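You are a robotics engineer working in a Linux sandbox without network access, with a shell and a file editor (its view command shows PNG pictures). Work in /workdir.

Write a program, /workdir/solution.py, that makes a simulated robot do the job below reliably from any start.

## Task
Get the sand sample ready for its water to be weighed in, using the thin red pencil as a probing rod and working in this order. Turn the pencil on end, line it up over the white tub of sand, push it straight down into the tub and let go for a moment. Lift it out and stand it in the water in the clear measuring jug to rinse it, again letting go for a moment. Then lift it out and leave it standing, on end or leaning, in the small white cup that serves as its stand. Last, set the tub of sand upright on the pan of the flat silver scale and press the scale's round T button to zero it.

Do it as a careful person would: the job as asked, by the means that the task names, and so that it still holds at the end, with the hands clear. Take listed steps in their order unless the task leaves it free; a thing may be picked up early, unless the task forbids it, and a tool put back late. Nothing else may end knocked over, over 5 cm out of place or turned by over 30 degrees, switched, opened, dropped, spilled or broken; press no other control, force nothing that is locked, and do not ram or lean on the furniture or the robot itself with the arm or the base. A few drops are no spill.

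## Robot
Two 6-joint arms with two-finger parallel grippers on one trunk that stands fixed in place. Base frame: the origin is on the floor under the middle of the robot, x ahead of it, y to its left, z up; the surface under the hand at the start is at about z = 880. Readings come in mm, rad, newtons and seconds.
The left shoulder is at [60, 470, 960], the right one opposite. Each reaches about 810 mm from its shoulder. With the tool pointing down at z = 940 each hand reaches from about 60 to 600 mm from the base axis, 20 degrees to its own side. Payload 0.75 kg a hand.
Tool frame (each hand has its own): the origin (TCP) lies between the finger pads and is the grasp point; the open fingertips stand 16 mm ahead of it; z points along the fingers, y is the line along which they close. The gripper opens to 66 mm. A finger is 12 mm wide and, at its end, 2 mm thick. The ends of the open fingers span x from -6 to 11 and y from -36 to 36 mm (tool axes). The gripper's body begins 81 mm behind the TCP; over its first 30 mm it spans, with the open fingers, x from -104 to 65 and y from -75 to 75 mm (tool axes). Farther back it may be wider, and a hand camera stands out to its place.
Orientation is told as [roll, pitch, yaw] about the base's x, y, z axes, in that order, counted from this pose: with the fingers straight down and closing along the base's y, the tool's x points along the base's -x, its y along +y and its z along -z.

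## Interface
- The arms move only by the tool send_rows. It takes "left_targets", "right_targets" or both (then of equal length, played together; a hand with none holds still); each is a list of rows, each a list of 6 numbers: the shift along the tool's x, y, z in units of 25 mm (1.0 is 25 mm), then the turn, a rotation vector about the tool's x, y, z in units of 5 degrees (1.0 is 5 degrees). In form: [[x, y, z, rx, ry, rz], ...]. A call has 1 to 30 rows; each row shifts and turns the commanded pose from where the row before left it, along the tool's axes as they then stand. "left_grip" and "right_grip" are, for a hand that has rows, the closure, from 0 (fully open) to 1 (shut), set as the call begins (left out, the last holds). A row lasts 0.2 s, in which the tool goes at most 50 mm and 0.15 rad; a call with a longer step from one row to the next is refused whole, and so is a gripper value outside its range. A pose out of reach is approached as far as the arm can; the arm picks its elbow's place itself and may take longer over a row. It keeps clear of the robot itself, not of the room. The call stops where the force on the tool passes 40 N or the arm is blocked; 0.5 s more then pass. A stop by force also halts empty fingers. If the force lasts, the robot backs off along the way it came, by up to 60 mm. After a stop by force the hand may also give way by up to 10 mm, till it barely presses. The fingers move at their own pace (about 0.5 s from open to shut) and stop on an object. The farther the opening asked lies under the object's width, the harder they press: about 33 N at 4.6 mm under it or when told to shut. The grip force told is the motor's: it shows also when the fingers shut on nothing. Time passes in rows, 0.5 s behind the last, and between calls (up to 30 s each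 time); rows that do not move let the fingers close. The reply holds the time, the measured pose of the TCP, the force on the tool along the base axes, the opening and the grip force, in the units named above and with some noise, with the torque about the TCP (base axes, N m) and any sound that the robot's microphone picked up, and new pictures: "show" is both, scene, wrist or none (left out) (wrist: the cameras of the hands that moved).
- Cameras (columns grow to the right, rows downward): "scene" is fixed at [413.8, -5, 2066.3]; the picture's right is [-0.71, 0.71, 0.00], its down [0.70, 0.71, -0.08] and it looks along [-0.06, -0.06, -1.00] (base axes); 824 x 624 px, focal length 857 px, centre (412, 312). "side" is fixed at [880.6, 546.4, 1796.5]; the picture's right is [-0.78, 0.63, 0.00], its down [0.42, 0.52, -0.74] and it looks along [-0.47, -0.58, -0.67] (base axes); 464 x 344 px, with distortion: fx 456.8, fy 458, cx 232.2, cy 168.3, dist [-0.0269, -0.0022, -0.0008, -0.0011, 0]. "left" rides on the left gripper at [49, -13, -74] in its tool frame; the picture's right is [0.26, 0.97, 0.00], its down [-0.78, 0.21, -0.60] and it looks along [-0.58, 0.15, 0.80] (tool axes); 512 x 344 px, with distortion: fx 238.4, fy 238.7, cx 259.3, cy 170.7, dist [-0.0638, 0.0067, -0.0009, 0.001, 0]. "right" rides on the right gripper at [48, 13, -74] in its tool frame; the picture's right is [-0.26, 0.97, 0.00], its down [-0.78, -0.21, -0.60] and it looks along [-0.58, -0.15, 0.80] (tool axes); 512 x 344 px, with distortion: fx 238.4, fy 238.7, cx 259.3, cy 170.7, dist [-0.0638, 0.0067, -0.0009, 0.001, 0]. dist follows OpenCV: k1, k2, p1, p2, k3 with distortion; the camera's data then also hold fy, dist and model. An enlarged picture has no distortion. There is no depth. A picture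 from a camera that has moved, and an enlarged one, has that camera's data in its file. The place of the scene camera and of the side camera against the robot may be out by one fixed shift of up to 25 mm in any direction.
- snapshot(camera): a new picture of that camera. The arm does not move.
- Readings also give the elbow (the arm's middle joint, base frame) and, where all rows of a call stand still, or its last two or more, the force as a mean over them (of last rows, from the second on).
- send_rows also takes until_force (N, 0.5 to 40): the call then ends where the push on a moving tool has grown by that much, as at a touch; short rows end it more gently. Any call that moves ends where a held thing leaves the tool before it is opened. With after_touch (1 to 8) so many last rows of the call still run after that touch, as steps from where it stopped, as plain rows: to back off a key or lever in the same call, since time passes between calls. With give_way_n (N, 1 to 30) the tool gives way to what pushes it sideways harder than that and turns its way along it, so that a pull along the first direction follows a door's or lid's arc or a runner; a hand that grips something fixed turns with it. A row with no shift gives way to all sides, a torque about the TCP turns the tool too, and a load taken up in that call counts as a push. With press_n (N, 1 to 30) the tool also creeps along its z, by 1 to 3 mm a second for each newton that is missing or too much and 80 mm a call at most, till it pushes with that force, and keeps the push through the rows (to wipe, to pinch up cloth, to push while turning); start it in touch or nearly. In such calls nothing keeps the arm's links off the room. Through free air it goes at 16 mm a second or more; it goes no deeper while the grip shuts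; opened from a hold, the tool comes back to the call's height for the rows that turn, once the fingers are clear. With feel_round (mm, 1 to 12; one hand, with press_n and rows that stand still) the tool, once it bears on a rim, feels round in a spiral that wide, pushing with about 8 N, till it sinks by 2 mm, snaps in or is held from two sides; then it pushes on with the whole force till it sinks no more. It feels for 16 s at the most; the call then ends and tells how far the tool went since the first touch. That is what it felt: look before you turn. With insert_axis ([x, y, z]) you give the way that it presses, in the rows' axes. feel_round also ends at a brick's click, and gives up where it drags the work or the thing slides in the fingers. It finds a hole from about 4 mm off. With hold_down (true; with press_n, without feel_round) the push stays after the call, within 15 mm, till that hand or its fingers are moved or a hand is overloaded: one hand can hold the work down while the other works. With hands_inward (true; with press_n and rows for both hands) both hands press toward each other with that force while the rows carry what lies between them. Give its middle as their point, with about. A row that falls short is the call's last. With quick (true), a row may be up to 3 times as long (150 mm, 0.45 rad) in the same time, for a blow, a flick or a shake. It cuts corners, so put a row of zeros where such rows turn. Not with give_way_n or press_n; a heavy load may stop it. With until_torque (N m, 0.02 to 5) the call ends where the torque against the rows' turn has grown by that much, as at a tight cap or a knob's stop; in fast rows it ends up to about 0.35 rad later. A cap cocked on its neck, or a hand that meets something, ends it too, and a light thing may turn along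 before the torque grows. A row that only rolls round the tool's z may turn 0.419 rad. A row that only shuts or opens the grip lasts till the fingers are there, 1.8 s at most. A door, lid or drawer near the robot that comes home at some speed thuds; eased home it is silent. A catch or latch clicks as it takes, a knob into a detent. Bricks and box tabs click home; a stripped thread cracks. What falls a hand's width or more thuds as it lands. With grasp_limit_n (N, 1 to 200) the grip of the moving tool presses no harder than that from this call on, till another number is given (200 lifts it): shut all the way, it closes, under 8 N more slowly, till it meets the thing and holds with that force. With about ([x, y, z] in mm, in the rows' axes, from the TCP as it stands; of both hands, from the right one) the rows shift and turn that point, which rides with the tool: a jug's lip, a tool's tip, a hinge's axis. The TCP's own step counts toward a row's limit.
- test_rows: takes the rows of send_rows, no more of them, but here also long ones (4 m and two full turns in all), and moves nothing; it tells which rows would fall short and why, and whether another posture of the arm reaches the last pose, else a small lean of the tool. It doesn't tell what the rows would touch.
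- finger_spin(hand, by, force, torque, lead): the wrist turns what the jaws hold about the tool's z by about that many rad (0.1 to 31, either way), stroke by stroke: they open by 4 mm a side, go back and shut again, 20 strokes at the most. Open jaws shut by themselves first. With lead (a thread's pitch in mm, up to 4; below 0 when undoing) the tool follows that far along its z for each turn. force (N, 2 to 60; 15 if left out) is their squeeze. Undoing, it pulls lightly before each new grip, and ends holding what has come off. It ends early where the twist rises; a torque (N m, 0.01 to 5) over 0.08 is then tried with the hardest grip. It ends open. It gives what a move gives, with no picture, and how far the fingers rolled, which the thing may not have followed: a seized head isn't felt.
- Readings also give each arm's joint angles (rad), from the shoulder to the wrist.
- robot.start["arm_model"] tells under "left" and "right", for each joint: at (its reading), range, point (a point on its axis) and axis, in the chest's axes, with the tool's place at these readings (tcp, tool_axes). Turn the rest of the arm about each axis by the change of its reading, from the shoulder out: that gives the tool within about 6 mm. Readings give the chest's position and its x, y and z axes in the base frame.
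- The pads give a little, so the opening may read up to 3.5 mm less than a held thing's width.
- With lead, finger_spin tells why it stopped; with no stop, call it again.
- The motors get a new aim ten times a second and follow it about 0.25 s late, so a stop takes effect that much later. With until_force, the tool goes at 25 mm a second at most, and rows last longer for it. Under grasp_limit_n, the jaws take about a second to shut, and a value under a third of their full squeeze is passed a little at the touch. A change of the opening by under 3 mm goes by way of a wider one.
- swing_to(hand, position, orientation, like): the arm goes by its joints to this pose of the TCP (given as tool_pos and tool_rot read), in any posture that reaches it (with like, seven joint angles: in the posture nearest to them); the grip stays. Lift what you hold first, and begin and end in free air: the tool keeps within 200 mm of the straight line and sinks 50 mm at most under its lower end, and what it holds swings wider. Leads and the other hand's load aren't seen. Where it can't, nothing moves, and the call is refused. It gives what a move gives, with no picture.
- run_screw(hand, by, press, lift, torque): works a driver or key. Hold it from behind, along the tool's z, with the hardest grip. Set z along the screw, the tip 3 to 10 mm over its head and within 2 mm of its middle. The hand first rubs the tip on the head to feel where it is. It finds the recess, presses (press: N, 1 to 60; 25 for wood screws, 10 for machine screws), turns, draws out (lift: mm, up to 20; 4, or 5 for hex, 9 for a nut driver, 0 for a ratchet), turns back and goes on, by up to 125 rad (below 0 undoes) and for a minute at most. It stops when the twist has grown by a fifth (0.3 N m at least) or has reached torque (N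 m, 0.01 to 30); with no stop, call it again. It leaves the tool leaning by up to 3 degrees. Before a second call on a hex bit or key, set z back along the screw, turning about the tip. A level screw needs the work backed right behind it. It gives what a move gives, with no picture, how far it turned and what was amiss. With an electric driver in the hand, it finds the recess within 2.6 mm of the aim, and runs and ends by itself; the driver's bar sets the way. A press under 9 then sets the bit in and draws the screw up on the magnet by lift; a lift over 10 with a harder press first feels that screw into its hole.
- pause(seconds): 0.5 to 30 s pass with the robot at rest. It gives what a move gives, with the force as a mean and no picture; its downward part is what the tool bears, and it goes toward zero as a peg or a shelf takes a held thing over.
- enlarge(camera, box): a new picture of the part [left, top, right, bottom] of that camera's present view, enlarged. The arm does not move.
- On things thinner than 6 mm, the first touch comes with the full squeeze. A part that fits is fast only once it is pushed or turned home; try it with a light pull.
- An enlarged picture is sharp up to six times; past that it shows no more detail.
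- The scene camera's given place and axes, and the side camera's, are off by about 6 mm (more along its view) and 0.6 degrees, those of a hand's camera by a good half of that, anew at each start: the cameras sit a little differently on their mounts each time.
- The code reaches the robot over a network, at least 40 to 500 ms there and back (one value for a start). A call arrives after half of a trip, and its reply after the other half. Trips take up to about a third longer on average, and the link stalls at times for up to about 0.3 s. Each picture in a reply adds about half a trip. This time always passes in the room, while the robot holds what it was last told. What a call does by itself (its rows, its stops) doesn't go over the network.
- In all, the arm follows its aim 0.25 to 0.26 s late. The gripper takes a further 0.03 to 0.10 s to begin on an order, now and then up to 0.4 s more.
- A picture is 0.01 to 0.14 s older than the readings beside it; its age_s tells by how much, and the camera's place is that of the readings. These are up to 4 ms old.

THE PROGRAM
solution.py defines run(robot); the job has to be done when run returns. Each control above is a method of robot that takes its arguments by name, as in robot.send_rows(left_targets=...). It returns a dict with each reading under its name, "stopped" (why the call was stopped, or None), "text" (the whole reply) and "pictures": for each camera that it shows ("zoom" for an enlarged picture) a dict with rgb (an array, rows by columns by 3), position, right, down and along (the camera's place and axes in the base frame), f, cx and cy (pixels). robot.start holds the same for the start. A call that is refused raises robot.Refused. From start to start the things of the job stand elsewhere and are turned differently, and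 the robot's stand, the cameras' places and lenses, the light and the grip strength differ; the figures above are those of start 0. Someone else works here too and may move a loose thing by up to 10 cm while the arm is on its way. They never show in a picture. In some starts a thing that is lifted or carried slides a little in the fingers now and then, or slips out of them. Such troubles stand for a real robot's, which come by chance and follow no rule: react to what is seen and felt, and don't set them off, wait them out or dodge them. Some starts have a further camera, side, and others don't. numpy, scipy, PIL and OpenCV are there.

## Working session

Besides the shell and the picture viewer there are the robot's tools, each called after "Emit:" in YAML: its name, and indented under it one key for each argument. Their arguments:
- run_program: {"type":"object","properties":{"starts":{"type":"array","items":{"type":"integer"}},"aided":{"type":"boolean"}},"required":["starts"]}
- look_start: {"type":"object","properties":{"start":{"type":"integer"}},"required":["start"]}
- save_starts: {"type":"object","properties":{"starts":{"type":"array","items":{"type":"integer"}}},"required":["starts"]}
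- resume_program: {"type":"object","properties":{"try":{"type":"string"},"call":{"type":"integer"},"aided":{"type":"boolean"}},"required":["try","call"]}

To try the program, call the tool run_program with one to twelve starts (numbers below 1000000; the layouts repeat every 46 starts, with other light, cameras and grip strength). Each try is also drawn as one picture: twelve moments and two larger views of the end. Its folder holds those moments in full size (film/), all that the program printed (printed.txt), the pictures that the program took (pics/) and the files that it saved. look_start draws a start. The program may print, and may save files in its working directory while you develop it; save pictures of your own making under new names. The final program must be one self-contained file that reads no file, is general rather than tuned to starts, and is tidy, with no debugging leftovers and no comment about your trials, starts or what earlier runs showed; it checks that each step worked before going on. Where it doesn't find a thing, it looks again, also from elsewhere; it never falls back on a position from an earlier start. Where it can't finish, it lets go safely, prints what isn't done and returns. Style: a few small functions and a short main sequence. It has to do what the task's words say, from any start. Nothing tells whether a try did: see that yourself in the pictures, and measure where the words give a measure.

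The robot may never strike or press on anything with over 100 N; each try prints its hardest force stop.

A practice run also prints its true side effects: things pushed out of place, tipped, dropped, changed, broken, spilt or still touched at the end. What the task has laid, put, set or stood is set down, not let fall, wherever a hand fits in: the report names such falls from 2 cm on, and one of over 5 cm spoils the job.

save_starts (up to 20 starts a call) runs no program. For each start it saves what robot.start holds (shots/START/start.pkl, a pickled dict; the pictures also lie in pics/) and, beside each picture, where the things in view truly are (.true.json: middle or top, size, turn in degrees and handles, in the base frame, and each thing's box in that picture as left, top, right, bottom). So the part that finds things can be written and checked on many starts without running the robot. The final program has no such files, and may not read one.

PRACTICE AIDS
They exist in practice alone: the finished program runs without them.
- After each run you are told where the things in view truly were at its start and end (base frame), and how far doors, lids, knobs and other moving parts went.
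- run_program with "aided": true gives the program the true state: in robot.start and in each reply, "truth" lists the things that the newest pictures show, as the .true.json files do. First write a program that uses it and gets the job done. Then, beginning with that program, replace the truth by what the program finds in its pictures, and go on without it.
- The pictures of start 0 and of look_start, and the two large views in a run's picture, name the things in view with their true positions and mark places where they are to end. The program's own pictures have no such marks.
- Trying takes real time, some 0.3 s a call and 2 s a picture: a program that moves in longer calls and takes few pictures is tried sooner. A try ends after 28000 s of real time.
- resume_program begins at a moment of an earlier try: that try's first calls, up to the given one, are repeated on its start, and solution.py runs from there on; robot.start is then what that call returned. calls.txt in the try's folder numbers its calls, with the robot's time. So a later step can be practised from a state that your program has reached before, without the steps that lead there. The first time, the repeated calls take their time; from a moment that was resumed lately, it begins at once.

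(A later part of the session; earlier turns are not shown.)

View /workdir/dev/a.png

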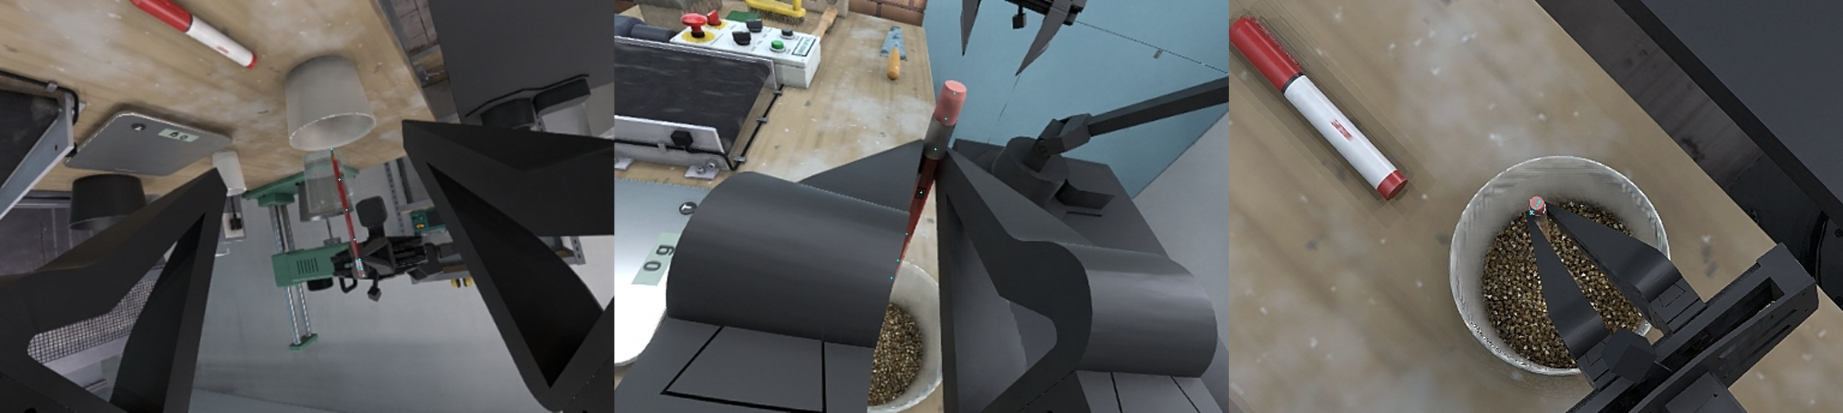

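```bash
cd /workdir; ls; ls src dev runs | head -150; wc -l src/*.py
```

```text
__pycache__
build.sh
dev
pics
runs
shots
solution.py
src
start0
dev:
a.png
b.png
base.py
common.py
exp1.py
exp2.py
exp3.py
exp4.py
exp5.py
exp6.py
exp7.py
fingers.py
grid.py
inj.py
inj0.py
j1.py
j2.py
j3.py
l3.py
l4.py
l5.py
l6.py
lag.py
learn.py
learn2.py
loc.py
loc0.py
loc2.py
log.py
lst.py
m1.png
m2.png
mkinj.py
mont.py
o1.py
o1a.txt
o1b.txt
o2.py
o3.py
o4.py
o5.py
o6.py
o7.py
o8.py
o9.py
off.npy
off3.npy
offline.py
show.py
sil.py
src_ctx4
src_ctx5
state.pkl
sum.py
t.py
t.txt
t1.py
t2.py
t3.py
tail0.py

runs:
004_start1
005_start1
005_start47
005_start93
006_start1
007_start23
007_start7
008_start1
009_start1
010_start1
011_start1
012_start1
013_start1
014_start1
015_start1
015_start47
015_start93
016_start47
017_start47
018_start47
019_start47
020_start47
021_start1
021_start2
021_start30
021_start9
022_start2
023_start10
023_start11
023_start12
023_start3
023_start4
023_start5
023_start6
023_start8
024_start11
025_start13
025_start14
025_start15
025_start16
025_start17
025_start18
025_start19
025_start20
025_start21
025_start22
026_start11
026_start13
026_start15
026_start20
027_start23
027_start24
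027_start25
027_start26
027_start27
027_start28
027_start29
027_start31
027_start32
027_start33
027_start34
027_start35
028_start0
028_start36
028_start37
028_start38
028_start39
028_start40
028_start41
028_start42
028_start43
028_start44
028_start45
028_start7

src:
1_head.py
2_vision.py
2b_scene.py
3_arm.py
4_plan.py
5_job.py
  105 src/1_head.py
   83 src/2_vision.py
  273 src/2b_scene.py
  206 src/3_arm.py
  185 src/4_plan.py
  233 src/5_job.py
 1085 total
```

```bash
cd /workdir; cat src/1_head.py src/3_arm.py
```

```text
"""Probe the sand with the pencil, rinse it, stand it in its cup, then put the tub on the scale and zero it.

Lengths are in mm, angles in degrees, poses are 4 x 4 matrices. All places are told in the overhead
camera's frame; each hand finds itself in that frame by matching the grain of the bench.
"""
import itertools
from collections import namedtuple
from contextlib import suppress
from functools import cached_property

import cv2
import numpy as np
from scipy.optimize import least_squares
from scipy.spatial.transform import Rotation

BENCH, PAN = 880.0, 898.0
PENCIL = 168.0                      # from the middle of its rounded foot to the end of the eraser
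FOOT = 887.0                        # the height of that middle on the floor of a vessel
Thing = namedtuple("Thing", "name radius rim")
VESSELS = TUB, JUG, CUP = Thing("tub", 60, 965), Thing("jug", 60, 1025), Thing("cup", 33, 965)
SCALE = Thing("scale", 100, PAN)
X, Y, Z = np.eye(3)
RANDOM = np.random.default_rng(0)


class Trouble(Exception):
    """A step did not work out."""


# ---------------------------------------------------------------- geometry

def length(v):
    return np.linalg.norm(v, axis=-1)


def unit(v):
    return v / length(v)[..., None]


def bearing(v):
    return np.degrees(np.arctan2(v[..., 1], v[..., 0]))


def move(v):
    poses = np.tile(np.eye(4), np.shape(v)[:-1] + (1, 1))
    poses[..., :3, 3] = v
    return poses


def turn(axis, angle=1.0):
    v = np.asarray(angle, float)[..., None] * axis
    poses = move(0 * v)
    poses[..., :3, :3] = Rotation.from_rotvec(v.reshape(-1, 3), degrees=True).as_matrix().reshape(v.shape + (3,))
    return poses


def origin(pose):
    return pose[..., :3, 3]


def placed(pose, points):
    """Points that are given in the pose's axes, in the outer frame."""
    return points @ np.swapaxes(pose[..., :3, :3], -1, -2) + origin(pose)[..., None, :]


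def twist(a, b):
    """The rotation vector from pose a to pose b, in a's axes."""
    m = np.swapaxes(a[..., :3, :3], -1, -2) @ b[..., :3, :3]
    return Rotation.from_matrix(m.reshape(-1, 3, 3)).as_rotvec(degrees=True).reshape(m.shape[:-1])


def blend(a, b, share):
    return move(share * (origin(b) - origin(a))) @ a @ turn(twist(a, b), share)


def steps(a, b, mm, degrees):
    count = int(max(length(origin(b) - origin(a)) / mm, length(twist(a, b)) / degrees)) + 1
    return [blend(a, b, (i + 1) / count) for i in range(count)]


def pointing(start, end, side):
    """Poses at start whose z points to end, with their x toward side."""
    z = unit(end - start)
    y = unit(np.cross(z, side))
    poses = move(start)
    poses[..., :3, :3] = np.stack([np.cross(y, z), y, z], -1)
    return poses


def tipped(poses, pivot, toward, angle):
    """The poses tilted about the pivot, so that their top goes toward a direction."""
    return move(pivot) @ turn(unit(np.cross(Z, toward)), angle) @ move(-pivot) @ poses


def search(score, start, spread, rounds=14, count=400):
    """Cross-entropy search for the values with the highest score."""
    best, cover = np.array(start, float), np.diag(np.square(spread, dtype=float))
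    for _ in range(rounds):
        trials = np.vstack([best, RANDOM.multivariate_normal(best, cover, count)])
        scores = score(trials)
        leaders = trials[np.argsort(-scores)[:count // 12]]
        best, cover = leaders[0], 0.2 * cover + np.cov(leaders.T)
    return best, scores.max()


# ---------------------------------------------------------------- arms

UPPER_ARM, FOREARM, HAND = 305.9, 300.0, 199.8
JOINT_RANGE = np.array([[-170, -170, 20, -172, 8, -172], [170, -10, 160, 172, 123, 172]])
LIKELY_ERRORS = np.array([25, 25, 8, 0.5, 0.5, 0.5, 0.6, 0.8, 0.8, 2, 1.5, 3])      # shift, turn, joint readings
PARKED = np.array([0., -105, 85, 0, 105, 0])
SIGHTINGS = np.array([[-35, -86, 67, 0, 109, -5], [-50, -90, 85, 45, 60, 110], [-15, -85, 80, -45, 65, -110]])
OPEN, AJAR, LOOSE = 66, 30, 11


def forward(q):
    """The tool's pose from the shoulder, for these joint angles."""
    q = np.moveaxis(q, -1, 0)
    wrist = turn(Z, q[0]) @ turn(Y, q[1]) @ move(UPPER_ARM * X) @ turn(Y, q[2]) @ move(FOREARM * X)
    return wrist @ turn(X, q[3]) @ turn(Y, q[4]) @ turn(X, q[5]) @ turn(Y, 90) @ move(HAND * Z)


def inverse(pose):
    v = origin(pose @ move(-HAND * Z))
    span, rise = length(v), np.degrees(np.arctan2(v[..., 2], length(v[..., :2])))
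    upper, fore = (np.degrees(np.arccos(np.clip((a * a + span ** 2 - b * b) / (2 * a * span), -1, 1)))
                   for a, b in ((UPPER_ARM, FOREARM), (FOREARM, UPPER_ARM)))
    m = turn(Y, rise - fore) @ turn(Z, -bearing(v)) @ pose @ turn(Y, -90)
    wrist = np.degrees([np.arctan2(m[..., 1, 0], -m[..., 2, 0]), np.arccos(np.clip(m[..., 0, 0], -1, 1)),
                        np.arctan2(m[..., 0, 1], m[..., 0, 2])])
    return np.stack([bearing(v), -rise - upper, upper + fore, *wrist], -1)


def slack(q):
    """How far the joints are from their limits."""
    return np.minimum(q - JOINT_RANGE[0], JOINT_RANGE[1] - q).min(-1)


class Arm:
    """One arm. Its joints lag by their friction and its readings are off, and both are made up for here."""

    def __init__(self, robot, side):
        self.robot, self.side, self.reply = robot, side, robot.start
        self.shoulder = np.add(robot.start["arm_model"][side]["point"][1], robot.start["chest position"])
        self.camera = np.linalg.inv(self.reading) @ View(robot.start["pictures"][side]).pose
        self.errors, self.sights = np.zeros(12), []
        self.hold, self.load = None, np.zeros((0, 4))      # the tool in the held thing's axes, and that thing's body
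        self.way_back = []                                 # the poses that lead back to where it was taken
        self.restart()

    def restart(self):
        self.command, self.q, self.resting = self.reading, self.angles, self.angles
        self.way, self.trim = np.zeros(6), np.zeros(6)

    @property
    def reading(self):
        roll, pitch, yaw = np.degrees(self.reply[self.side + "_tool_rot"])
        return move(self.reply[self.side + "_tool_pos"]) @ turn(Z, yaw) @ turn(Y, pitch) @ turn(X, roll) @ turn(Y, 180)

    @property
    def angles(self):
        return inverse(move(-self.shoulder) @ self.reading)

    @property
    def width(self):
        return self.reply[self.side + "_gripper_width"]

    @property
    def pose(self):
        return self.pose_at(self.angles)

    @property
    def base(self):
        return move(self.shoulder + self.errors[:3]) @ turn(self.errors[3:6])

    @property
    def tubes(self):
        """The hand and the forearm as obstacles for the other arm."""
        wrist, elbow = origin(self.pose @ move(-HAND * Z)), self.reply[self.side + "_elbow"]
        points = np.vstack([np.linspace(origin(self.pose), wrist, 3), np.linspace(wrist, elbow, 3)[1:]])
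        return [[x, y, -99, 80, z - 80, z + 80] for x, y, z in points]

    def pose_at(self, q):
        return self.base @ forward(q + self.errors[6:])

    def joints(self, pose):
        return inverse(np.linalg.inv(self.base) @ pose) - self.errors[6:]

    def send(self, path, **options):
        rows = [[*origin(np.linalg.inv(a) @ b) / 25, *twist(a, b) / 5] for a, b in zip([self.command] + path, path)]
        for first in range(0, len(rows), 30):
            options[self.side + "_targets"] = np.array(rows[first:first + 30]).tolist()
            self.reply = self.robot.send_rows(**options)
            if self.reply["stopped"]:
                self.restart()
                raise Trouble(f"the {self.side} arm stopped: {self.reply['stopped']}")
        self.command = path[-1]

    def lead(self, q):
        """How far each joint's command must lie ahead for the joint to get to q."""
        dragged = np.clip(self.resting, q - 0.09, q + 0.09)
        self.way = np.where(dragged == self.resting, self.way, np.sign(dragged - self.resting))
        self.resting = dragged
        hand = origin(forward(q) @ move(-0.7 * HAND * Z))
        lever = (length(hand[:2]) + 0.5 * UPPER_ARM * np.cos(np.radians(q[1]))) / 500
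        friction, sag = np.array([[.19, .49 + .56 * lever, .4, .25, .23, .2], [0, 1.3 * lever - .37, .05, 0, .2, 0]])
        return friction * self.way - sag + self.trim

    def follow(self, route):
        path = [self.command]
        for self.q in route:
            path += steps(path[-1], move(self.shoulder) @ forward(self.q + self.lead(self.q)), 45, 8)
        self.send(path[1:])

    def line(self, goal, mm=12):
        route = self.joints(np.array(steps(self.pose_at(self.q), goal, mm, mm / 3)))
        if slack(route).min() < -2 or abs(np.diff(route, axis=0, prepend=[self.q])).max() > 30:
            raise Trouble(f"the {self.side} arm cannot reach there")
        self.follow(route)

    def travel(self, goal, obstacles):
        """Swing to the goal's joint angles, by the shortest of many bent routes that keeps clear."""
        if abs(goal - self.q).max() < 0.1:
            return
        share = np.linspace(0, 1, int(abs(goal - self.q).max() / 6) + 6)[1:, None]
        bends = RANDOM.normal(size=(120, 1, 6)) * [8, 12, 12, 8, 12, 8] * np.linspace(0, 2, 120)[:, None, None]
        routes = self.q + share * (goal - self.q) + np.sin(share * np.pi) * bends
        gaps = clearance(self.pose_at(routes), np.vstack([hand_body(self.width), self.load]), obstacles)
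        cost = (np.maximum(30 - gaps, 0) ** 2).mean(1) + length(bends[:, 0]) + 1e3 * (slack(routes).min(1) < -2)
        self.follow(routes[cost.argmin()])

    def settle(self, within=1.5):
        """Take out what error is left, in free air."""
        for _ in range(4):
            if length(origin(self.pose_at(self.q)) - origin(self.pose)) < within:
                break
            self.resting, error = self.angles, self.q - self.angles
            self.trim = np.clip(self.trim + 0.8 * error * (abs(error) > 0.06), -2, 2)
            self.follow([self.q])

    def ease(self):
        """Stop pressing on whatever the hand has met."""
        self.resting, self.way = self.angles, np.zeros(6)
        self.follow([self.angles])

    def grip(self, width, seconds=0.8):
        self.send([self.command] * round(seconds / 0.2), **{self.side + "_grip": 1 - width / OPEN})

    def take(self, thing, body, thickness):
        """Shut the fingers on a thing that has this pose and this body in its own axes."""
        self.grip(0)
        if not 1 < self.width < thickness:
            raise Trouble(f"the {self.side} hand shut to {self.width} mm")
        self.carry(np.linalg.inv(thing) @ self.pose, body)
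        self.way_back = [self.pose]

    def carry(self, hold, body):
        self.hold, self.load = hold, held(hold, body)

    def lift(self, goal):
        self.line(goal)
        self.way_back.insert(0, goal)

    def let_go(self, width=OPEN):
        self.hold, self.load = None, np.zeros((0, 4))
        self.grip(width, 0.6)

    def shot(self):
        self.send([self.command] * 2, show="wrist")
        return View(self.reply["pictures"][self.side]), self.angles

    def learn(self, bench, view, angles):
        """Fit the arm's errors to where this view, and those before it, show the pattern of the bench."""
        def misses(errors, scale):
            self.errors = errors
            seen = unit(placed(np.linalg.inv(self.pose_at(qs) @ self.camera), points))
            pixels = view.focal[0] * (seen - rays)
            damped = pixels / (1 + (length(pixels)[..., None] / scale) ** 2) ** 0.4
            return np.r_[(damped * 0.7 ** np.arange(len(qs)).clip(0, 3)[:, None, None]).ravel(), errors / LIKELY_ERRORS]

        earlier = self.sights
        for reach, half, scale in ((44, 24, 6), (12, 20, 2), (5, 16, 1)):
            view.pose = self.pose_at(angles) @ self.camera
            shown, known = match_grain(view, bench.pattern, reach, half)
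            if len(known) > 25:
                some = np.linspace(0, len(known) - 1, 80).astype(int)
                self.sights = [(angles, unit(placed(np.linalg.inv(view.pose), shown[some])), known[some])] + earlier
                qs, rays, points = map(np.array, zip(*self.sights))
                self.errors = least_squares(misses, self.errors, x_scale=LIKELY_ERRORS, args=[scale], max_nfev=15).x
        view.pose = self.pose_at(angles) @ self.camera
        return view

    def look(self, bench):
        return self.learn(bench, *self.shot())

    def sightings(self, bench):
        """Pictures of the bench from high up, in three postures."""
        mirror, shots = np.sign(self.shoulder[1]), []
        for q in SIGHTINGS * [mirror, 1, 1, mirror, 1, mirror]:
            self.travel(q, bench.obstacles())
            shots.append(self.shot())
        self.travel(PARKED, bench.obstacles())
        return shots

    def calibrate(self, bench):
        """Find the camera on the hand by the open fingers, and the hand in the room by the bench."""
        shots = self.sightings(bench)
        self.camera = mount_camera([view for view, _ in shots], self.camera, np.sign(self.shoulder[1]))
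        return [self.learn(bench, *shot) for shot in shots]
```

```bash
cd /workdir; cat src/4_plan.py
```

```text
# ---------------------------------------------------------------- planning

PAD, TIP = 2.5, 18                  # the fingers' middle line along the tool's x, and their end along its z
RINSING_SIDE = np.array([60, 470, 0])
CARRY = 42                          # how high over the bench the tub is carried
SPINS = turn(Z, np.arange(0, 360, 10))
PENCIL_BODY = np.array([[0, 0, along, 4] for along in np.linspace(0, PENCIL - 4, 15)])
TUB_BODY = np.array([[*origin(spin @ move([32, 0, z])), 28] for spin in SPINS[::4] for z in (908, 940)])


def hand_body(*widths):
    """Spheres (x, y, z, radius) that fill the hand, with the fingers at each of these openings."""
    spheres = []
    for width, back in itertools.product(widths, (0, 4, 9, 16, 25, 35, 47, 61, 77)):
        half, radius = 6 + back / 3, min(1 + back / 5, 13)
        for x, side in itertools.product((radius - half, 0, half - radius), (-1, 1)):
            spheres.append([PAD + x, side * (width / 2 + radius), TIP - 1 - back, radius])
    spheres += [[x, y, -96, 20] for x in (-16, 16) for y in range(-60, 61, 24)]
    spheres += [[-72, 0, -110, 32], [-92, 0, -110, 32], [-85, 0, -130, 32], [53, -13, -89, 19], [53, 13, -89, 19]]
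    return np.array(spheres + [[0, 0, z, 52] for z in (-130, -165, -200)])


def held(hold, body):
    """The spheres of a held thing in the tool's axes."""
    return np.column_stack([placed(np.linalg.inv(hold), body[:, :3]), body[:, 3]])


def clearance(poses, body, obstacles):
    """The least gap between the body at each pose and the bench or the obstacles."""
    x, y, z = np.moveaxis(placed(poses, body[:, :3]), -1, 0).astype(np.float32)
    gap = z - (BENCH - 6)
    for middle_x, middle_y, inner, outer, low, top in np.float32(obstacles):
        radius = np.sqrt((x - middle_x) ** 2 + (y - middle_y) ** 2)
        a, b = np.maximum(inner - radius, radius - outer), np.maximum(low - z, z - top)
        gap = np.minimum(gap, np.where((a > 0) & (b > 0), np.sqrt(a * a + b * b), np.maximum(a, b)))
    return (gap - body[:, 3]).min(-1)


def path_cost(arm, path, body, obstacles, shares=(0.35, 0.7, 1)):
    """The cost of each of many paths through the given poses: infinite where it is not reached or not clear."""
    path = np.array([path[0]] + [blend(a, b, share) for a, b in zip(path, path[1:]) for share in shares])
    q = arm.joints(path)
    room = slack(q).min(0)
    fine = (room > 4) & (abs(np.diff(q, axis=0)) < 45).all((0, -1))
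    gap = np.zeros(room.shape)
    gap[fine] = clearance(path[:, fine], body, obstacles).min(0)
    return np.where(gap > 1, 60 / np.maximum(room, 1) + 25 / np.clip(gap, 1, 20), np.inf)


def cheapest(options, aim):
    """The rest of the option (cost, ...) that costs least."""
    cost, *choice = min(options, key=lambda option: option[0], default=[np.inf])
    if cost == np.inf:
        raise Trouble(f"there is no clear way to {aim}")
    return choice


def backed_off(poses):
    return move(25 * Z) @ poses @ move(-45 * Z)


def lifted_out(bench, arm, poses, hold, vessel):
    """The poses moved so that the pencil's foot hangs over the vessel; far ones are reached by leaning it."""
    if vessel is None:
        return move(110 * Z + 40 * unit(arm.shoulder - origin(poses))) @ poses
    mouth = bench.place(vessel) + (vessel.rim + 24) * Z
    return tipped(move(mouth - origin(poses @ np.linalg.inv(hold))) @ poses, mouth, arm.shoulder - mouth,
                  0 if vessel is TUB else 18)


def straightened(pose, hold):
    """The tool's pose with the pencil's last four degrees of lean taken out."""
    pencil = pose @ np.linalg.inv(hold)
    return tipped(pose, origin(pencil), pencil[:3, 2], -4)


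def pencil_holds(source, target):
    """Ways to hold the pencil (the tool in its axes), each with its cost."""
    def hold(along, angle, depth, roll):
        return move(along * Z) @ turn(Y, 180 - angle) @ turn(Z, roll) @ move([-PAD, 0, -depth])

    alongs = (152, 158, 143, 130, 118) if source is JUG else (140, 150, 128, 116)
    alongs = (152, 155, 158, 143) if target is JUG else alongs
    angles, best = ((30, 45, 60, 75, 15, 90), 40) if source else ((78, 90, 65, 102, 114), 78)
    for (rank, along), angle, roll in itertools.product(enumerate(alongs), angles, (180, 0)):
        depth = 11 if source else TIP - 4 + 5 / abs(np.tan(np.radians(angle)))
        yield hold(along, angle, depth, roll), abs(angle - best) / 20 + rank + 2 * (roll == 0)


def stand_options(bench, arm, hold, vessel):
    """Tool poses that leave the pencil leaning toward the arm in the vessel, and their costs.

    It stays just short of the rim, as it would spring away if it were pressed there. In the jug
    the lean is small and clear of the spout: a flatter pencil slides down under the rim.
    """
    middle = bench.place(vessel) + FOOT * Z
    toward = bearing(RINSING_SIDE - middle) + (np.arange(-20, 21, 20) if vessel is TUB else np.arange(-80, 81, 20))
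    if vessel is JUG:
        toward = toward[np.cos(np.radians(toward - bearing(bench.things[JUG][:3, 0]))) > -0.5]
    offsets = np.array({TUB: [0], JUG: [19], CUP: [0, -12]}[vessel])[:, None]
    leans = 4 if vessel is TUB else np.degrees(np.arctan2(vessel.radius - 9 - offsets, vessel.rim - FOOT))
    pencils = move(middle) @ turn(Z, toward) @ move(offsets[..., None] * X) @ turn(Y, leans)
    poses = (pencils[..., None, :, :] @ SPINS @ hold).reshape(-1, 4, 4)
    path = [backed_off(poses), poses, lifted_out(bench, arm, poses, hold, vessel)]
    return poses, path_cost(arm, path, hand_body(6, 18, AJAR), bench.obstacles([vessel, bench.pencil_in])) + 5 * abs(poses[:, 2, 1])


def plan_pick(bench, arms, target):
    """The arm, and the tool's pose in the pencil's axes, that best serve to bring the pencil to the target."""
    source, options = bench.pencil_in, [(np.inf,)]
    for arm, (hold, cost) in itertools.product(arms, pencil_holds(source, target)):
        holds = (SPINS if source else turn(Z, [bearing(-bench.pencil[2, :2])])) @ hold
        picks = bench.pencil @ holds
        path = [backed_off(picks), picks, lifted_out(bench, arm, picks, holds, source)]
        costs = cost + path_cost(arm, path, hand_body(6, 18, AJAR), bench.obstacles([source])) + 3 * abs(picks[:, 2, 1])
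        if costs.min() < min(option[0] for option in options):
            stands, standing = stand_options(bench, arm, hold, target)
            swing = abs(arm.joints(picks)[:, None] - arm.joints(stands)).max(-1) / 100
            costs = costs + (standing + swing).min(1)
            options.append((costs.min(), arm, holds[costs.argmin()]))
    return cheapest(options, f"take the pencil to the {target.name}")


def plan_stand(bench, arm, vessel):
    poses, costs = stand_options(bench, arm, arm.hold, vessel)
    swing = abs(arm.joints(lifted_out(bench, arm, poses, arm.hold, vessel)) - arm.q).max(-1) / 30
    return cheapest(zip(costs + swing, poses), f"stand the pencil in the {vessel.name}")[0]


def plan_watch(bench, arm, other, point):
    """Joint angles that let the arm's camera see the point, if possible side-on to the other hand."""
    sides, ranges, heights = np.reshape(np.meshgrid(range(-70, 71, 10), (290, 340, 400), (1090, 1130)), (3, -1))
    around_point = move(point * [1, 1, 0]) @ turn(Z, bearing(arm.shoulder - point) + sides)
    places = origin(around_point @ move(np.outer(ranges, X) + np.outer(heights, Z)))
    poses = pointing(places, point, -Z) @ turn(Y, 20)
    head_on = 1 - abs(unit(places - point) @ other.pose[:3, 1])
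    q, body = arm.joints(poses), hand_body(OPEN) + [0, 0, 0, 35]
    costs = path_cost(arm, [poses], body, bench.obstacles() + other.tubes) + ranges / 100 + 5 * head_on
    costs += np.maximum(abs(q[:, 0]) - 80, 0) + abs(sides) / 70 + 0.5 * RANDOM.random(len(q))
    return cheapest(zip(costs, q), "look from the side")[0]


def carry_path(poses, ends, side):
    """The way of the tub from one pose to another: up, over with a bend to one side, and down."""
    start, end = (move((CARRY - lift) * Z) @ p for p, lift in ((poses, 0), (ends, PAN - BENCH)))
    return [start, move(side * unit(np.cross(Z, origin(end) - origin(start)))) @ blend(start, end, 0.5), end]


def wall_holds(tilt, roll):
    """Holds all round the tub's wall: the fingers lean with it, and their sunk part lies evenly on its curve."""
    along, depth = 24 * np.tan(np.radians(tilt)), 30 - abs(tilt) / 8
    hold = move([0, 55, TUB.rim]) @ turn(X, -7) @ move([along, 0, -depth]) @ turn(Y, 180 - tilt)
    return SPINS @ hold @ turn(Z, roll) @ move([-PAD, 0, -TIP])


def plan_tub(bench, arms):
    """The arm, its hold on the tub's wall, its pose from the pan's middle at the end, and the bend of the way."""
    options = [(np.inf,)]
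    tub, pan = move(bench.place(TUB)), move(bench.place(SCALE) + (PAN - BENCH) * Z)
    for short, tilt, arm, roll in itertools.product((0, 12, 24), (0, 20, -20, 35, -35, 45, -45, 55, -55), arms, (0, 180)):
        cost, holds = short / 12 + abs(tilt) / 15 + (roll == 180), wall_holds(tilt, roll)
        finals = move(short * unit((arm.shoulder - origin(pan)) * [1, 1, 0])) @ holds
        taking, putting = (path_cost(arm, [move(55 * Z) @ poses, poses], hand_body(48), tubes) for poses, tubes in
                           ((tub @ holds, bench.obstacles([TUB])), (pan @ finals, bench.obstacles(carried=TUB))))
        i, j = np.nonzero(np.isfinite(taking[:, None] + putting) & (SPINS[:, :3, 0] @ SPINS[:, :3, 0].T > 0.49))
        body = np.vstack([hand_body(6), held(holds[0], TUB_BODY)])
        for side in (0, -60, 60, -120, 120) if len(i) and cost < min(option[0] for option in options) else ():
            path = carry_path(tub @ holds[i], pan @ finals[j], side)
            costs = (cost + abs(side) / 100 + taking[i] + putting[j] + length(twist(path[0], path[2])) / 60
                     + path_cost(arm, path, body, bench.obstacles([SCALE], TUB), np.arange(1, 7) / 6))
            options.append((costs.min(), arm, holds[i[costs.argmin()]], finals[j[costs.argmin()]], side))
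    return cheapest(options, "carry the tub to the scale")


def plan_press(bench, arms):
    """The arm, and the pose in the scale's axes that sets its shut fingertips on the button."""
    options = []
    for arm, tilt in itertools.product(arms, (10, 20, 30, 40)):
        poses = move(BUTTON) @ SPINS @ turn(Y, 180 - tilt) @ move([-PAD - 4, 0, -TIP])
        path = [move(lift * Z) @ bench.things[SCALE] @ poses for lift in (60, 0)]
        options += zip(path_cost(arm, path, hand_body(24), bench.obstacles([SCALE])) + tilt / 15, [arm] * len(poses), poses)
    return cheapest(options, "press the button")
```

```bash
cd /workdir; cat src/5_job.py
```

```text
# ---------------------------------------------------------------- the job

def park(bench, arms):
    for arm in arms:
        arm.travel(PARKED, bench.obstacles())


def watch(bench, helper, arm, thing):
    """A picture of the thing from the side, taken by the free hand."""
    helper.travel(plan_watch(bench, helper, arm, bench.place(thing) + thing.rim * Z), bench.obstacles() + arm.tubes)
    return helper.look(bench)


def take_pencil(bench, arms, arm, hold):
    park(bench, set(arms) - {arm})
    arm.travel(arm.joints(backed_off(bench.pencil @ hold)), bench.obstacles())
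    bench.check_pencil(arm.look(bench))
    arm.grip(AJAR, 0.2)
    arm.line(blend(backed_off(bench.pencil @ hold), bench.pencil @ hold, 0.65))
    arm.settle()
    bench.check_pencil(arm.look(bench))
    if bench.pencil_in:
        arm.line(bench.pencil @ hold, 5)
        arm.settle(1)
    else:
        arm.line(move(-4 * Z) @ bench.pencil @ hold, 5)
        arm.ease()
    arm.take(bench.pencil, PENCIL_BODY, 8)
    source, bench.pencil_in, bench.stood_in = bench.pencil_in, None, None
    arm.lift(lifted_out(bench, arm, arm.pose, arm.hold, source))


def check_hold(bench, arm, helper, vessel):
    """See where the vessel is and how the pencil now sits in the fingers."""
    views = [watch(bench, helper, arm, vessel), arm.look(bench), bench.closeup(vessel)]
    if arm.width < 1:
        raise Trouble("the pencil has slipped out")
    arm.carry(fit_held(views, arm.pose, arm.hold), PENCIL_BODY)
    bench.check(vessel, views)


def line_up(bench, arm, helper, vessel):
    """Bring the pencil's foot over the vessel. Returns the pose that the pencil is to have in it."""
    for checked in (False, True):
        goal = plan_stand(bench, arm, vessel)
        over = lifted_out(bench, arm, straightened(goal, arm.hold), arm.hold, vessel)
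        arm.travel(arm.joints(over), bench.obstacles([vessel]) + helper.tubes)
        arm.settle(3)
        if not checked:
            check_hold(bench, arm, helper, vessel)
    return goal


def stand_pencil(bench, arm, helper, vessel):
    """Lower the pencil to the vessel's floor, lean it, let go and see that it stands."""
    goal = line_up(bench, arm, helper, vessel)
    over, straight = arm.pose, straightened(goal, arm.hold)
    bench.check(vessel, [helper.look(bench), bench.closeup(vessel)])
    arm.line(move(12 * Z) @ straight)
    arm.look(bench)
    arm.line(move(8 * Z) @ straight)
    arm.settle()
    arm.line(straight, 4)
    arm.line(goal, 4)
    arm.ease()
    if arm.width < 1:
        raise Trouble("the pencil has slipped out")
    for width in [OPEN] if vessel is TUB else [LOOSE, AJAR]:
        arm.let_go(width)
    bench.stood_in = vessel
    arm.line(over if vessel is TUB else backed_off(arm.pose), 25)
    arm.grip(OPEN, 4 if vessel is TUB else 1)
    view = watch(bench, helper, arm, vessel)
    park(bench, [helper, arm])
    overview = bench.overview()
    bench.survey([overview])
    bench.find_pencil([view, overview], [vessel])


def move_pencil(bench, arms, vessel):
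    """Stand the pencil in the vessel. Where no one hold leads there, it is first stood anew in the tub."""
    for _ in range(4):
        if bench.pencil_in is bench.stood_in is vessel:
            return
        target = vessel
        if all(arm.hold is None for arm in arms):
            try:
                plan = plan_pick(bench, arms, vessel)
            except Trouble:
                target = JUG if vessel is CUP else TUB
                plan = plan_pick(bench, arms, target)
            take_pencil(bench, arms, *plan)
        stand_pencil(bench, *sorted(arms, key=lambda arm: arm.hold is None), target)
    raise Trouble(f"the pencil leans out of the way to the {vessel.name}")


def set_down(arm, pose):
    arm.line(move(15 * Z) @ pose)
    arm.settle(3)
    arm.line(move(-8 * Z) @ pose, 4)
    arm.ease()
    arm.let_go(48)
    arm.line(move(55 * Z) @ pose)
    arm.let_go()


def tub_on_pan(bench):
    return length((bench.place(TUB) - bench.place(SCALE))[:2]) < 36


def move_tub(bench, arms):
    if tub_on_pan(bench):
        return
    arm, hold, final, side = plan_tub(bench, arms)
    helper, = set(arms) - {arm}
    arm.travel(arm.joints(move(bench.place(TUB) + 55 * Z) @ hold), bench.obstacles())
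    arm.grip(48, 0.2)
    bench.check(TUB, [watch(bench, helper, arm, TUB), arm.look(bench), bench.closeup(TUB)])
    park(bench, [helper])
    arm.line(move(bench.place(TUB) + 38 * Z) @ hold)
    arm.settle()
    bench.check(TUB, [arm.look(bench), bench.closeup(TUB)])
    pick = move(bench.place(TUB)) @ hold
    arm.line(pick, 8)
    arm.take(move(bench.place(TUB)), TUB_BODY, 18)
    for pose in carry_path(pick, move(bench.place(SCALE) + (PAN - BENCH) * Z) @ final, side):
        arm.lift(pose)
        arm.settle(4)
    bench.check(SCALE, [arm.look(bench), bench.closeup(SCALE)])
    set_down(arm, move(bench.place(SCALE) + (PAN - BENCH) * Z) @ final)
    bench.things[TUB] = move(bench.place(SCALE) + (PAN - BENCH) * Z)
    look_round(bench, arms)
    if not tub_on_pan(bench):
        raise Trouble("the tub is not on the pan")


def zero_scale(bench, arms):
    move_pencil(bench, arms, CUP)
    move_tub(bench, arms)
    arm, press = plan_press(bench, arms)
    arm.travel(arm.joints(move(50 * Z) @ bench.things[SCALE] @ press), bench.obstacles())
    bench.check(SCALE, [arm.look(bench), bench.closeup(SCALE)])
    press = bench.things[SCALE] @ press
    arm.grip(0)
    arm.line(move(15 * Z) @ press)
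    arm.settle()
    arm.line(move(-8 * Z) @ press, 4)
    arm.line(move(50 * Z) @ press, 20)
    arm.let_go()
    near = arm.look(bench)
    park(bench, arms)
    if not (bench.shows_zero(bench.closeup(SCALE)) or bench.shows_zero(near)):
        raise Trouble("the scale does not show zero")


def put_back(arm):
    *way, end = arm.way_back
    for pose in way:
        arm.line(pose)
    set_down(arm, end)


def withdraw(bench, arm):
    """Get the hand clear. It keeps the pencil, but puts the tub back."""
    if arm.hold is None or arm.width < 1:
        arm.let_go(np.clip(arm.width, AJAR, OPEN))
        if origin(arm.pose)[2] < 1100:
            arm.line(move(45 * Z) @ arm.pose @ move(-20 * Z))
        arm.let_go()
    elif len(arm.load) == len(TUB_BODY):
        put_back(arm)
    else:
        foot = origin(arm.pose @ np.linalg.inv(arm.hold))
        for vessel in VESSELS:
            if length((foot - bench.place(vessel))[:2]) < vessel.radius and foot[2] < vessel.rim + 10:
                arm.line(lifted_out(bench, arm, arm.pose, arm.hold, vessel))


def give_up(bench, arm):
    withdraw(bench, arm)
    if arm.hold is not None:
        arm.travel(arm.joints(arm.way_back[0]), bench.obstacles())
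        put_back(arm)
    park(bench, [arm])


def look_round(bench, arms):
    """Find all things anew from above or, failing that, with the help of the free hands' cameras."""
    def find_all(views):
        bench.survey(views)
        if len(free) == len(arms):
            bench.find_pencil(views, [None, *VESSELS])

    free = [arm for arm in arms if arm.hold is None]
    park(bench, arms)
    try:
        find_all([bench.overview()])
    except Trouble:
        find_all([arm.learn(bench, *shot) for arm in free for shot in arm.sightings(bench)] + [bench.overview()])


def get_ready(bench, arms):
    park(bench, arms)
    bench.mixer = find_mixer([bench.learn(), *arms[0].calibrate(bench)])
    arms[1].calibrate(bench)
    look_round(bench, arms)


def run(robot):
    bench, arms = Bench(robot), [Arm(robot, side) for side in ("left", "right")]
    todo = [("finding the things", get_ready), ("probing the sand", move_pencil, TUB),
            ("rinsing the pencil", move_pencil, JUG), ("standing the pencil in its cup", move_pencil, CUP),
            ("setting the tub on the scale", move_tub), ("zeroing the scale", zero_scale)]
    troubles, lost = 0, False
    while todo and troubles < 8:
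        name, step, *details = todo[0]
        try:
            if lost and step is not get_ready:
                for arm in arms:
                    with suppress(Trouble):
                        withdraw(bench, arm)
                look_round(bench, arms)
            lost = False
            step(bench, arms, *details)
            print("Done:", todo.pop(0)[0])
        except (Trouble, robot.Refused) as trouble:
            print(f"While {name}: {trouble}")
            troubles, lost = troubles + 1, True
    if todo:
        for arm in arms:
            with suppress(Trouble, robot.Refused):
                give_up(bench, arm)
        print("Not done:", ", ".join(name for name, *_ in todo))
```

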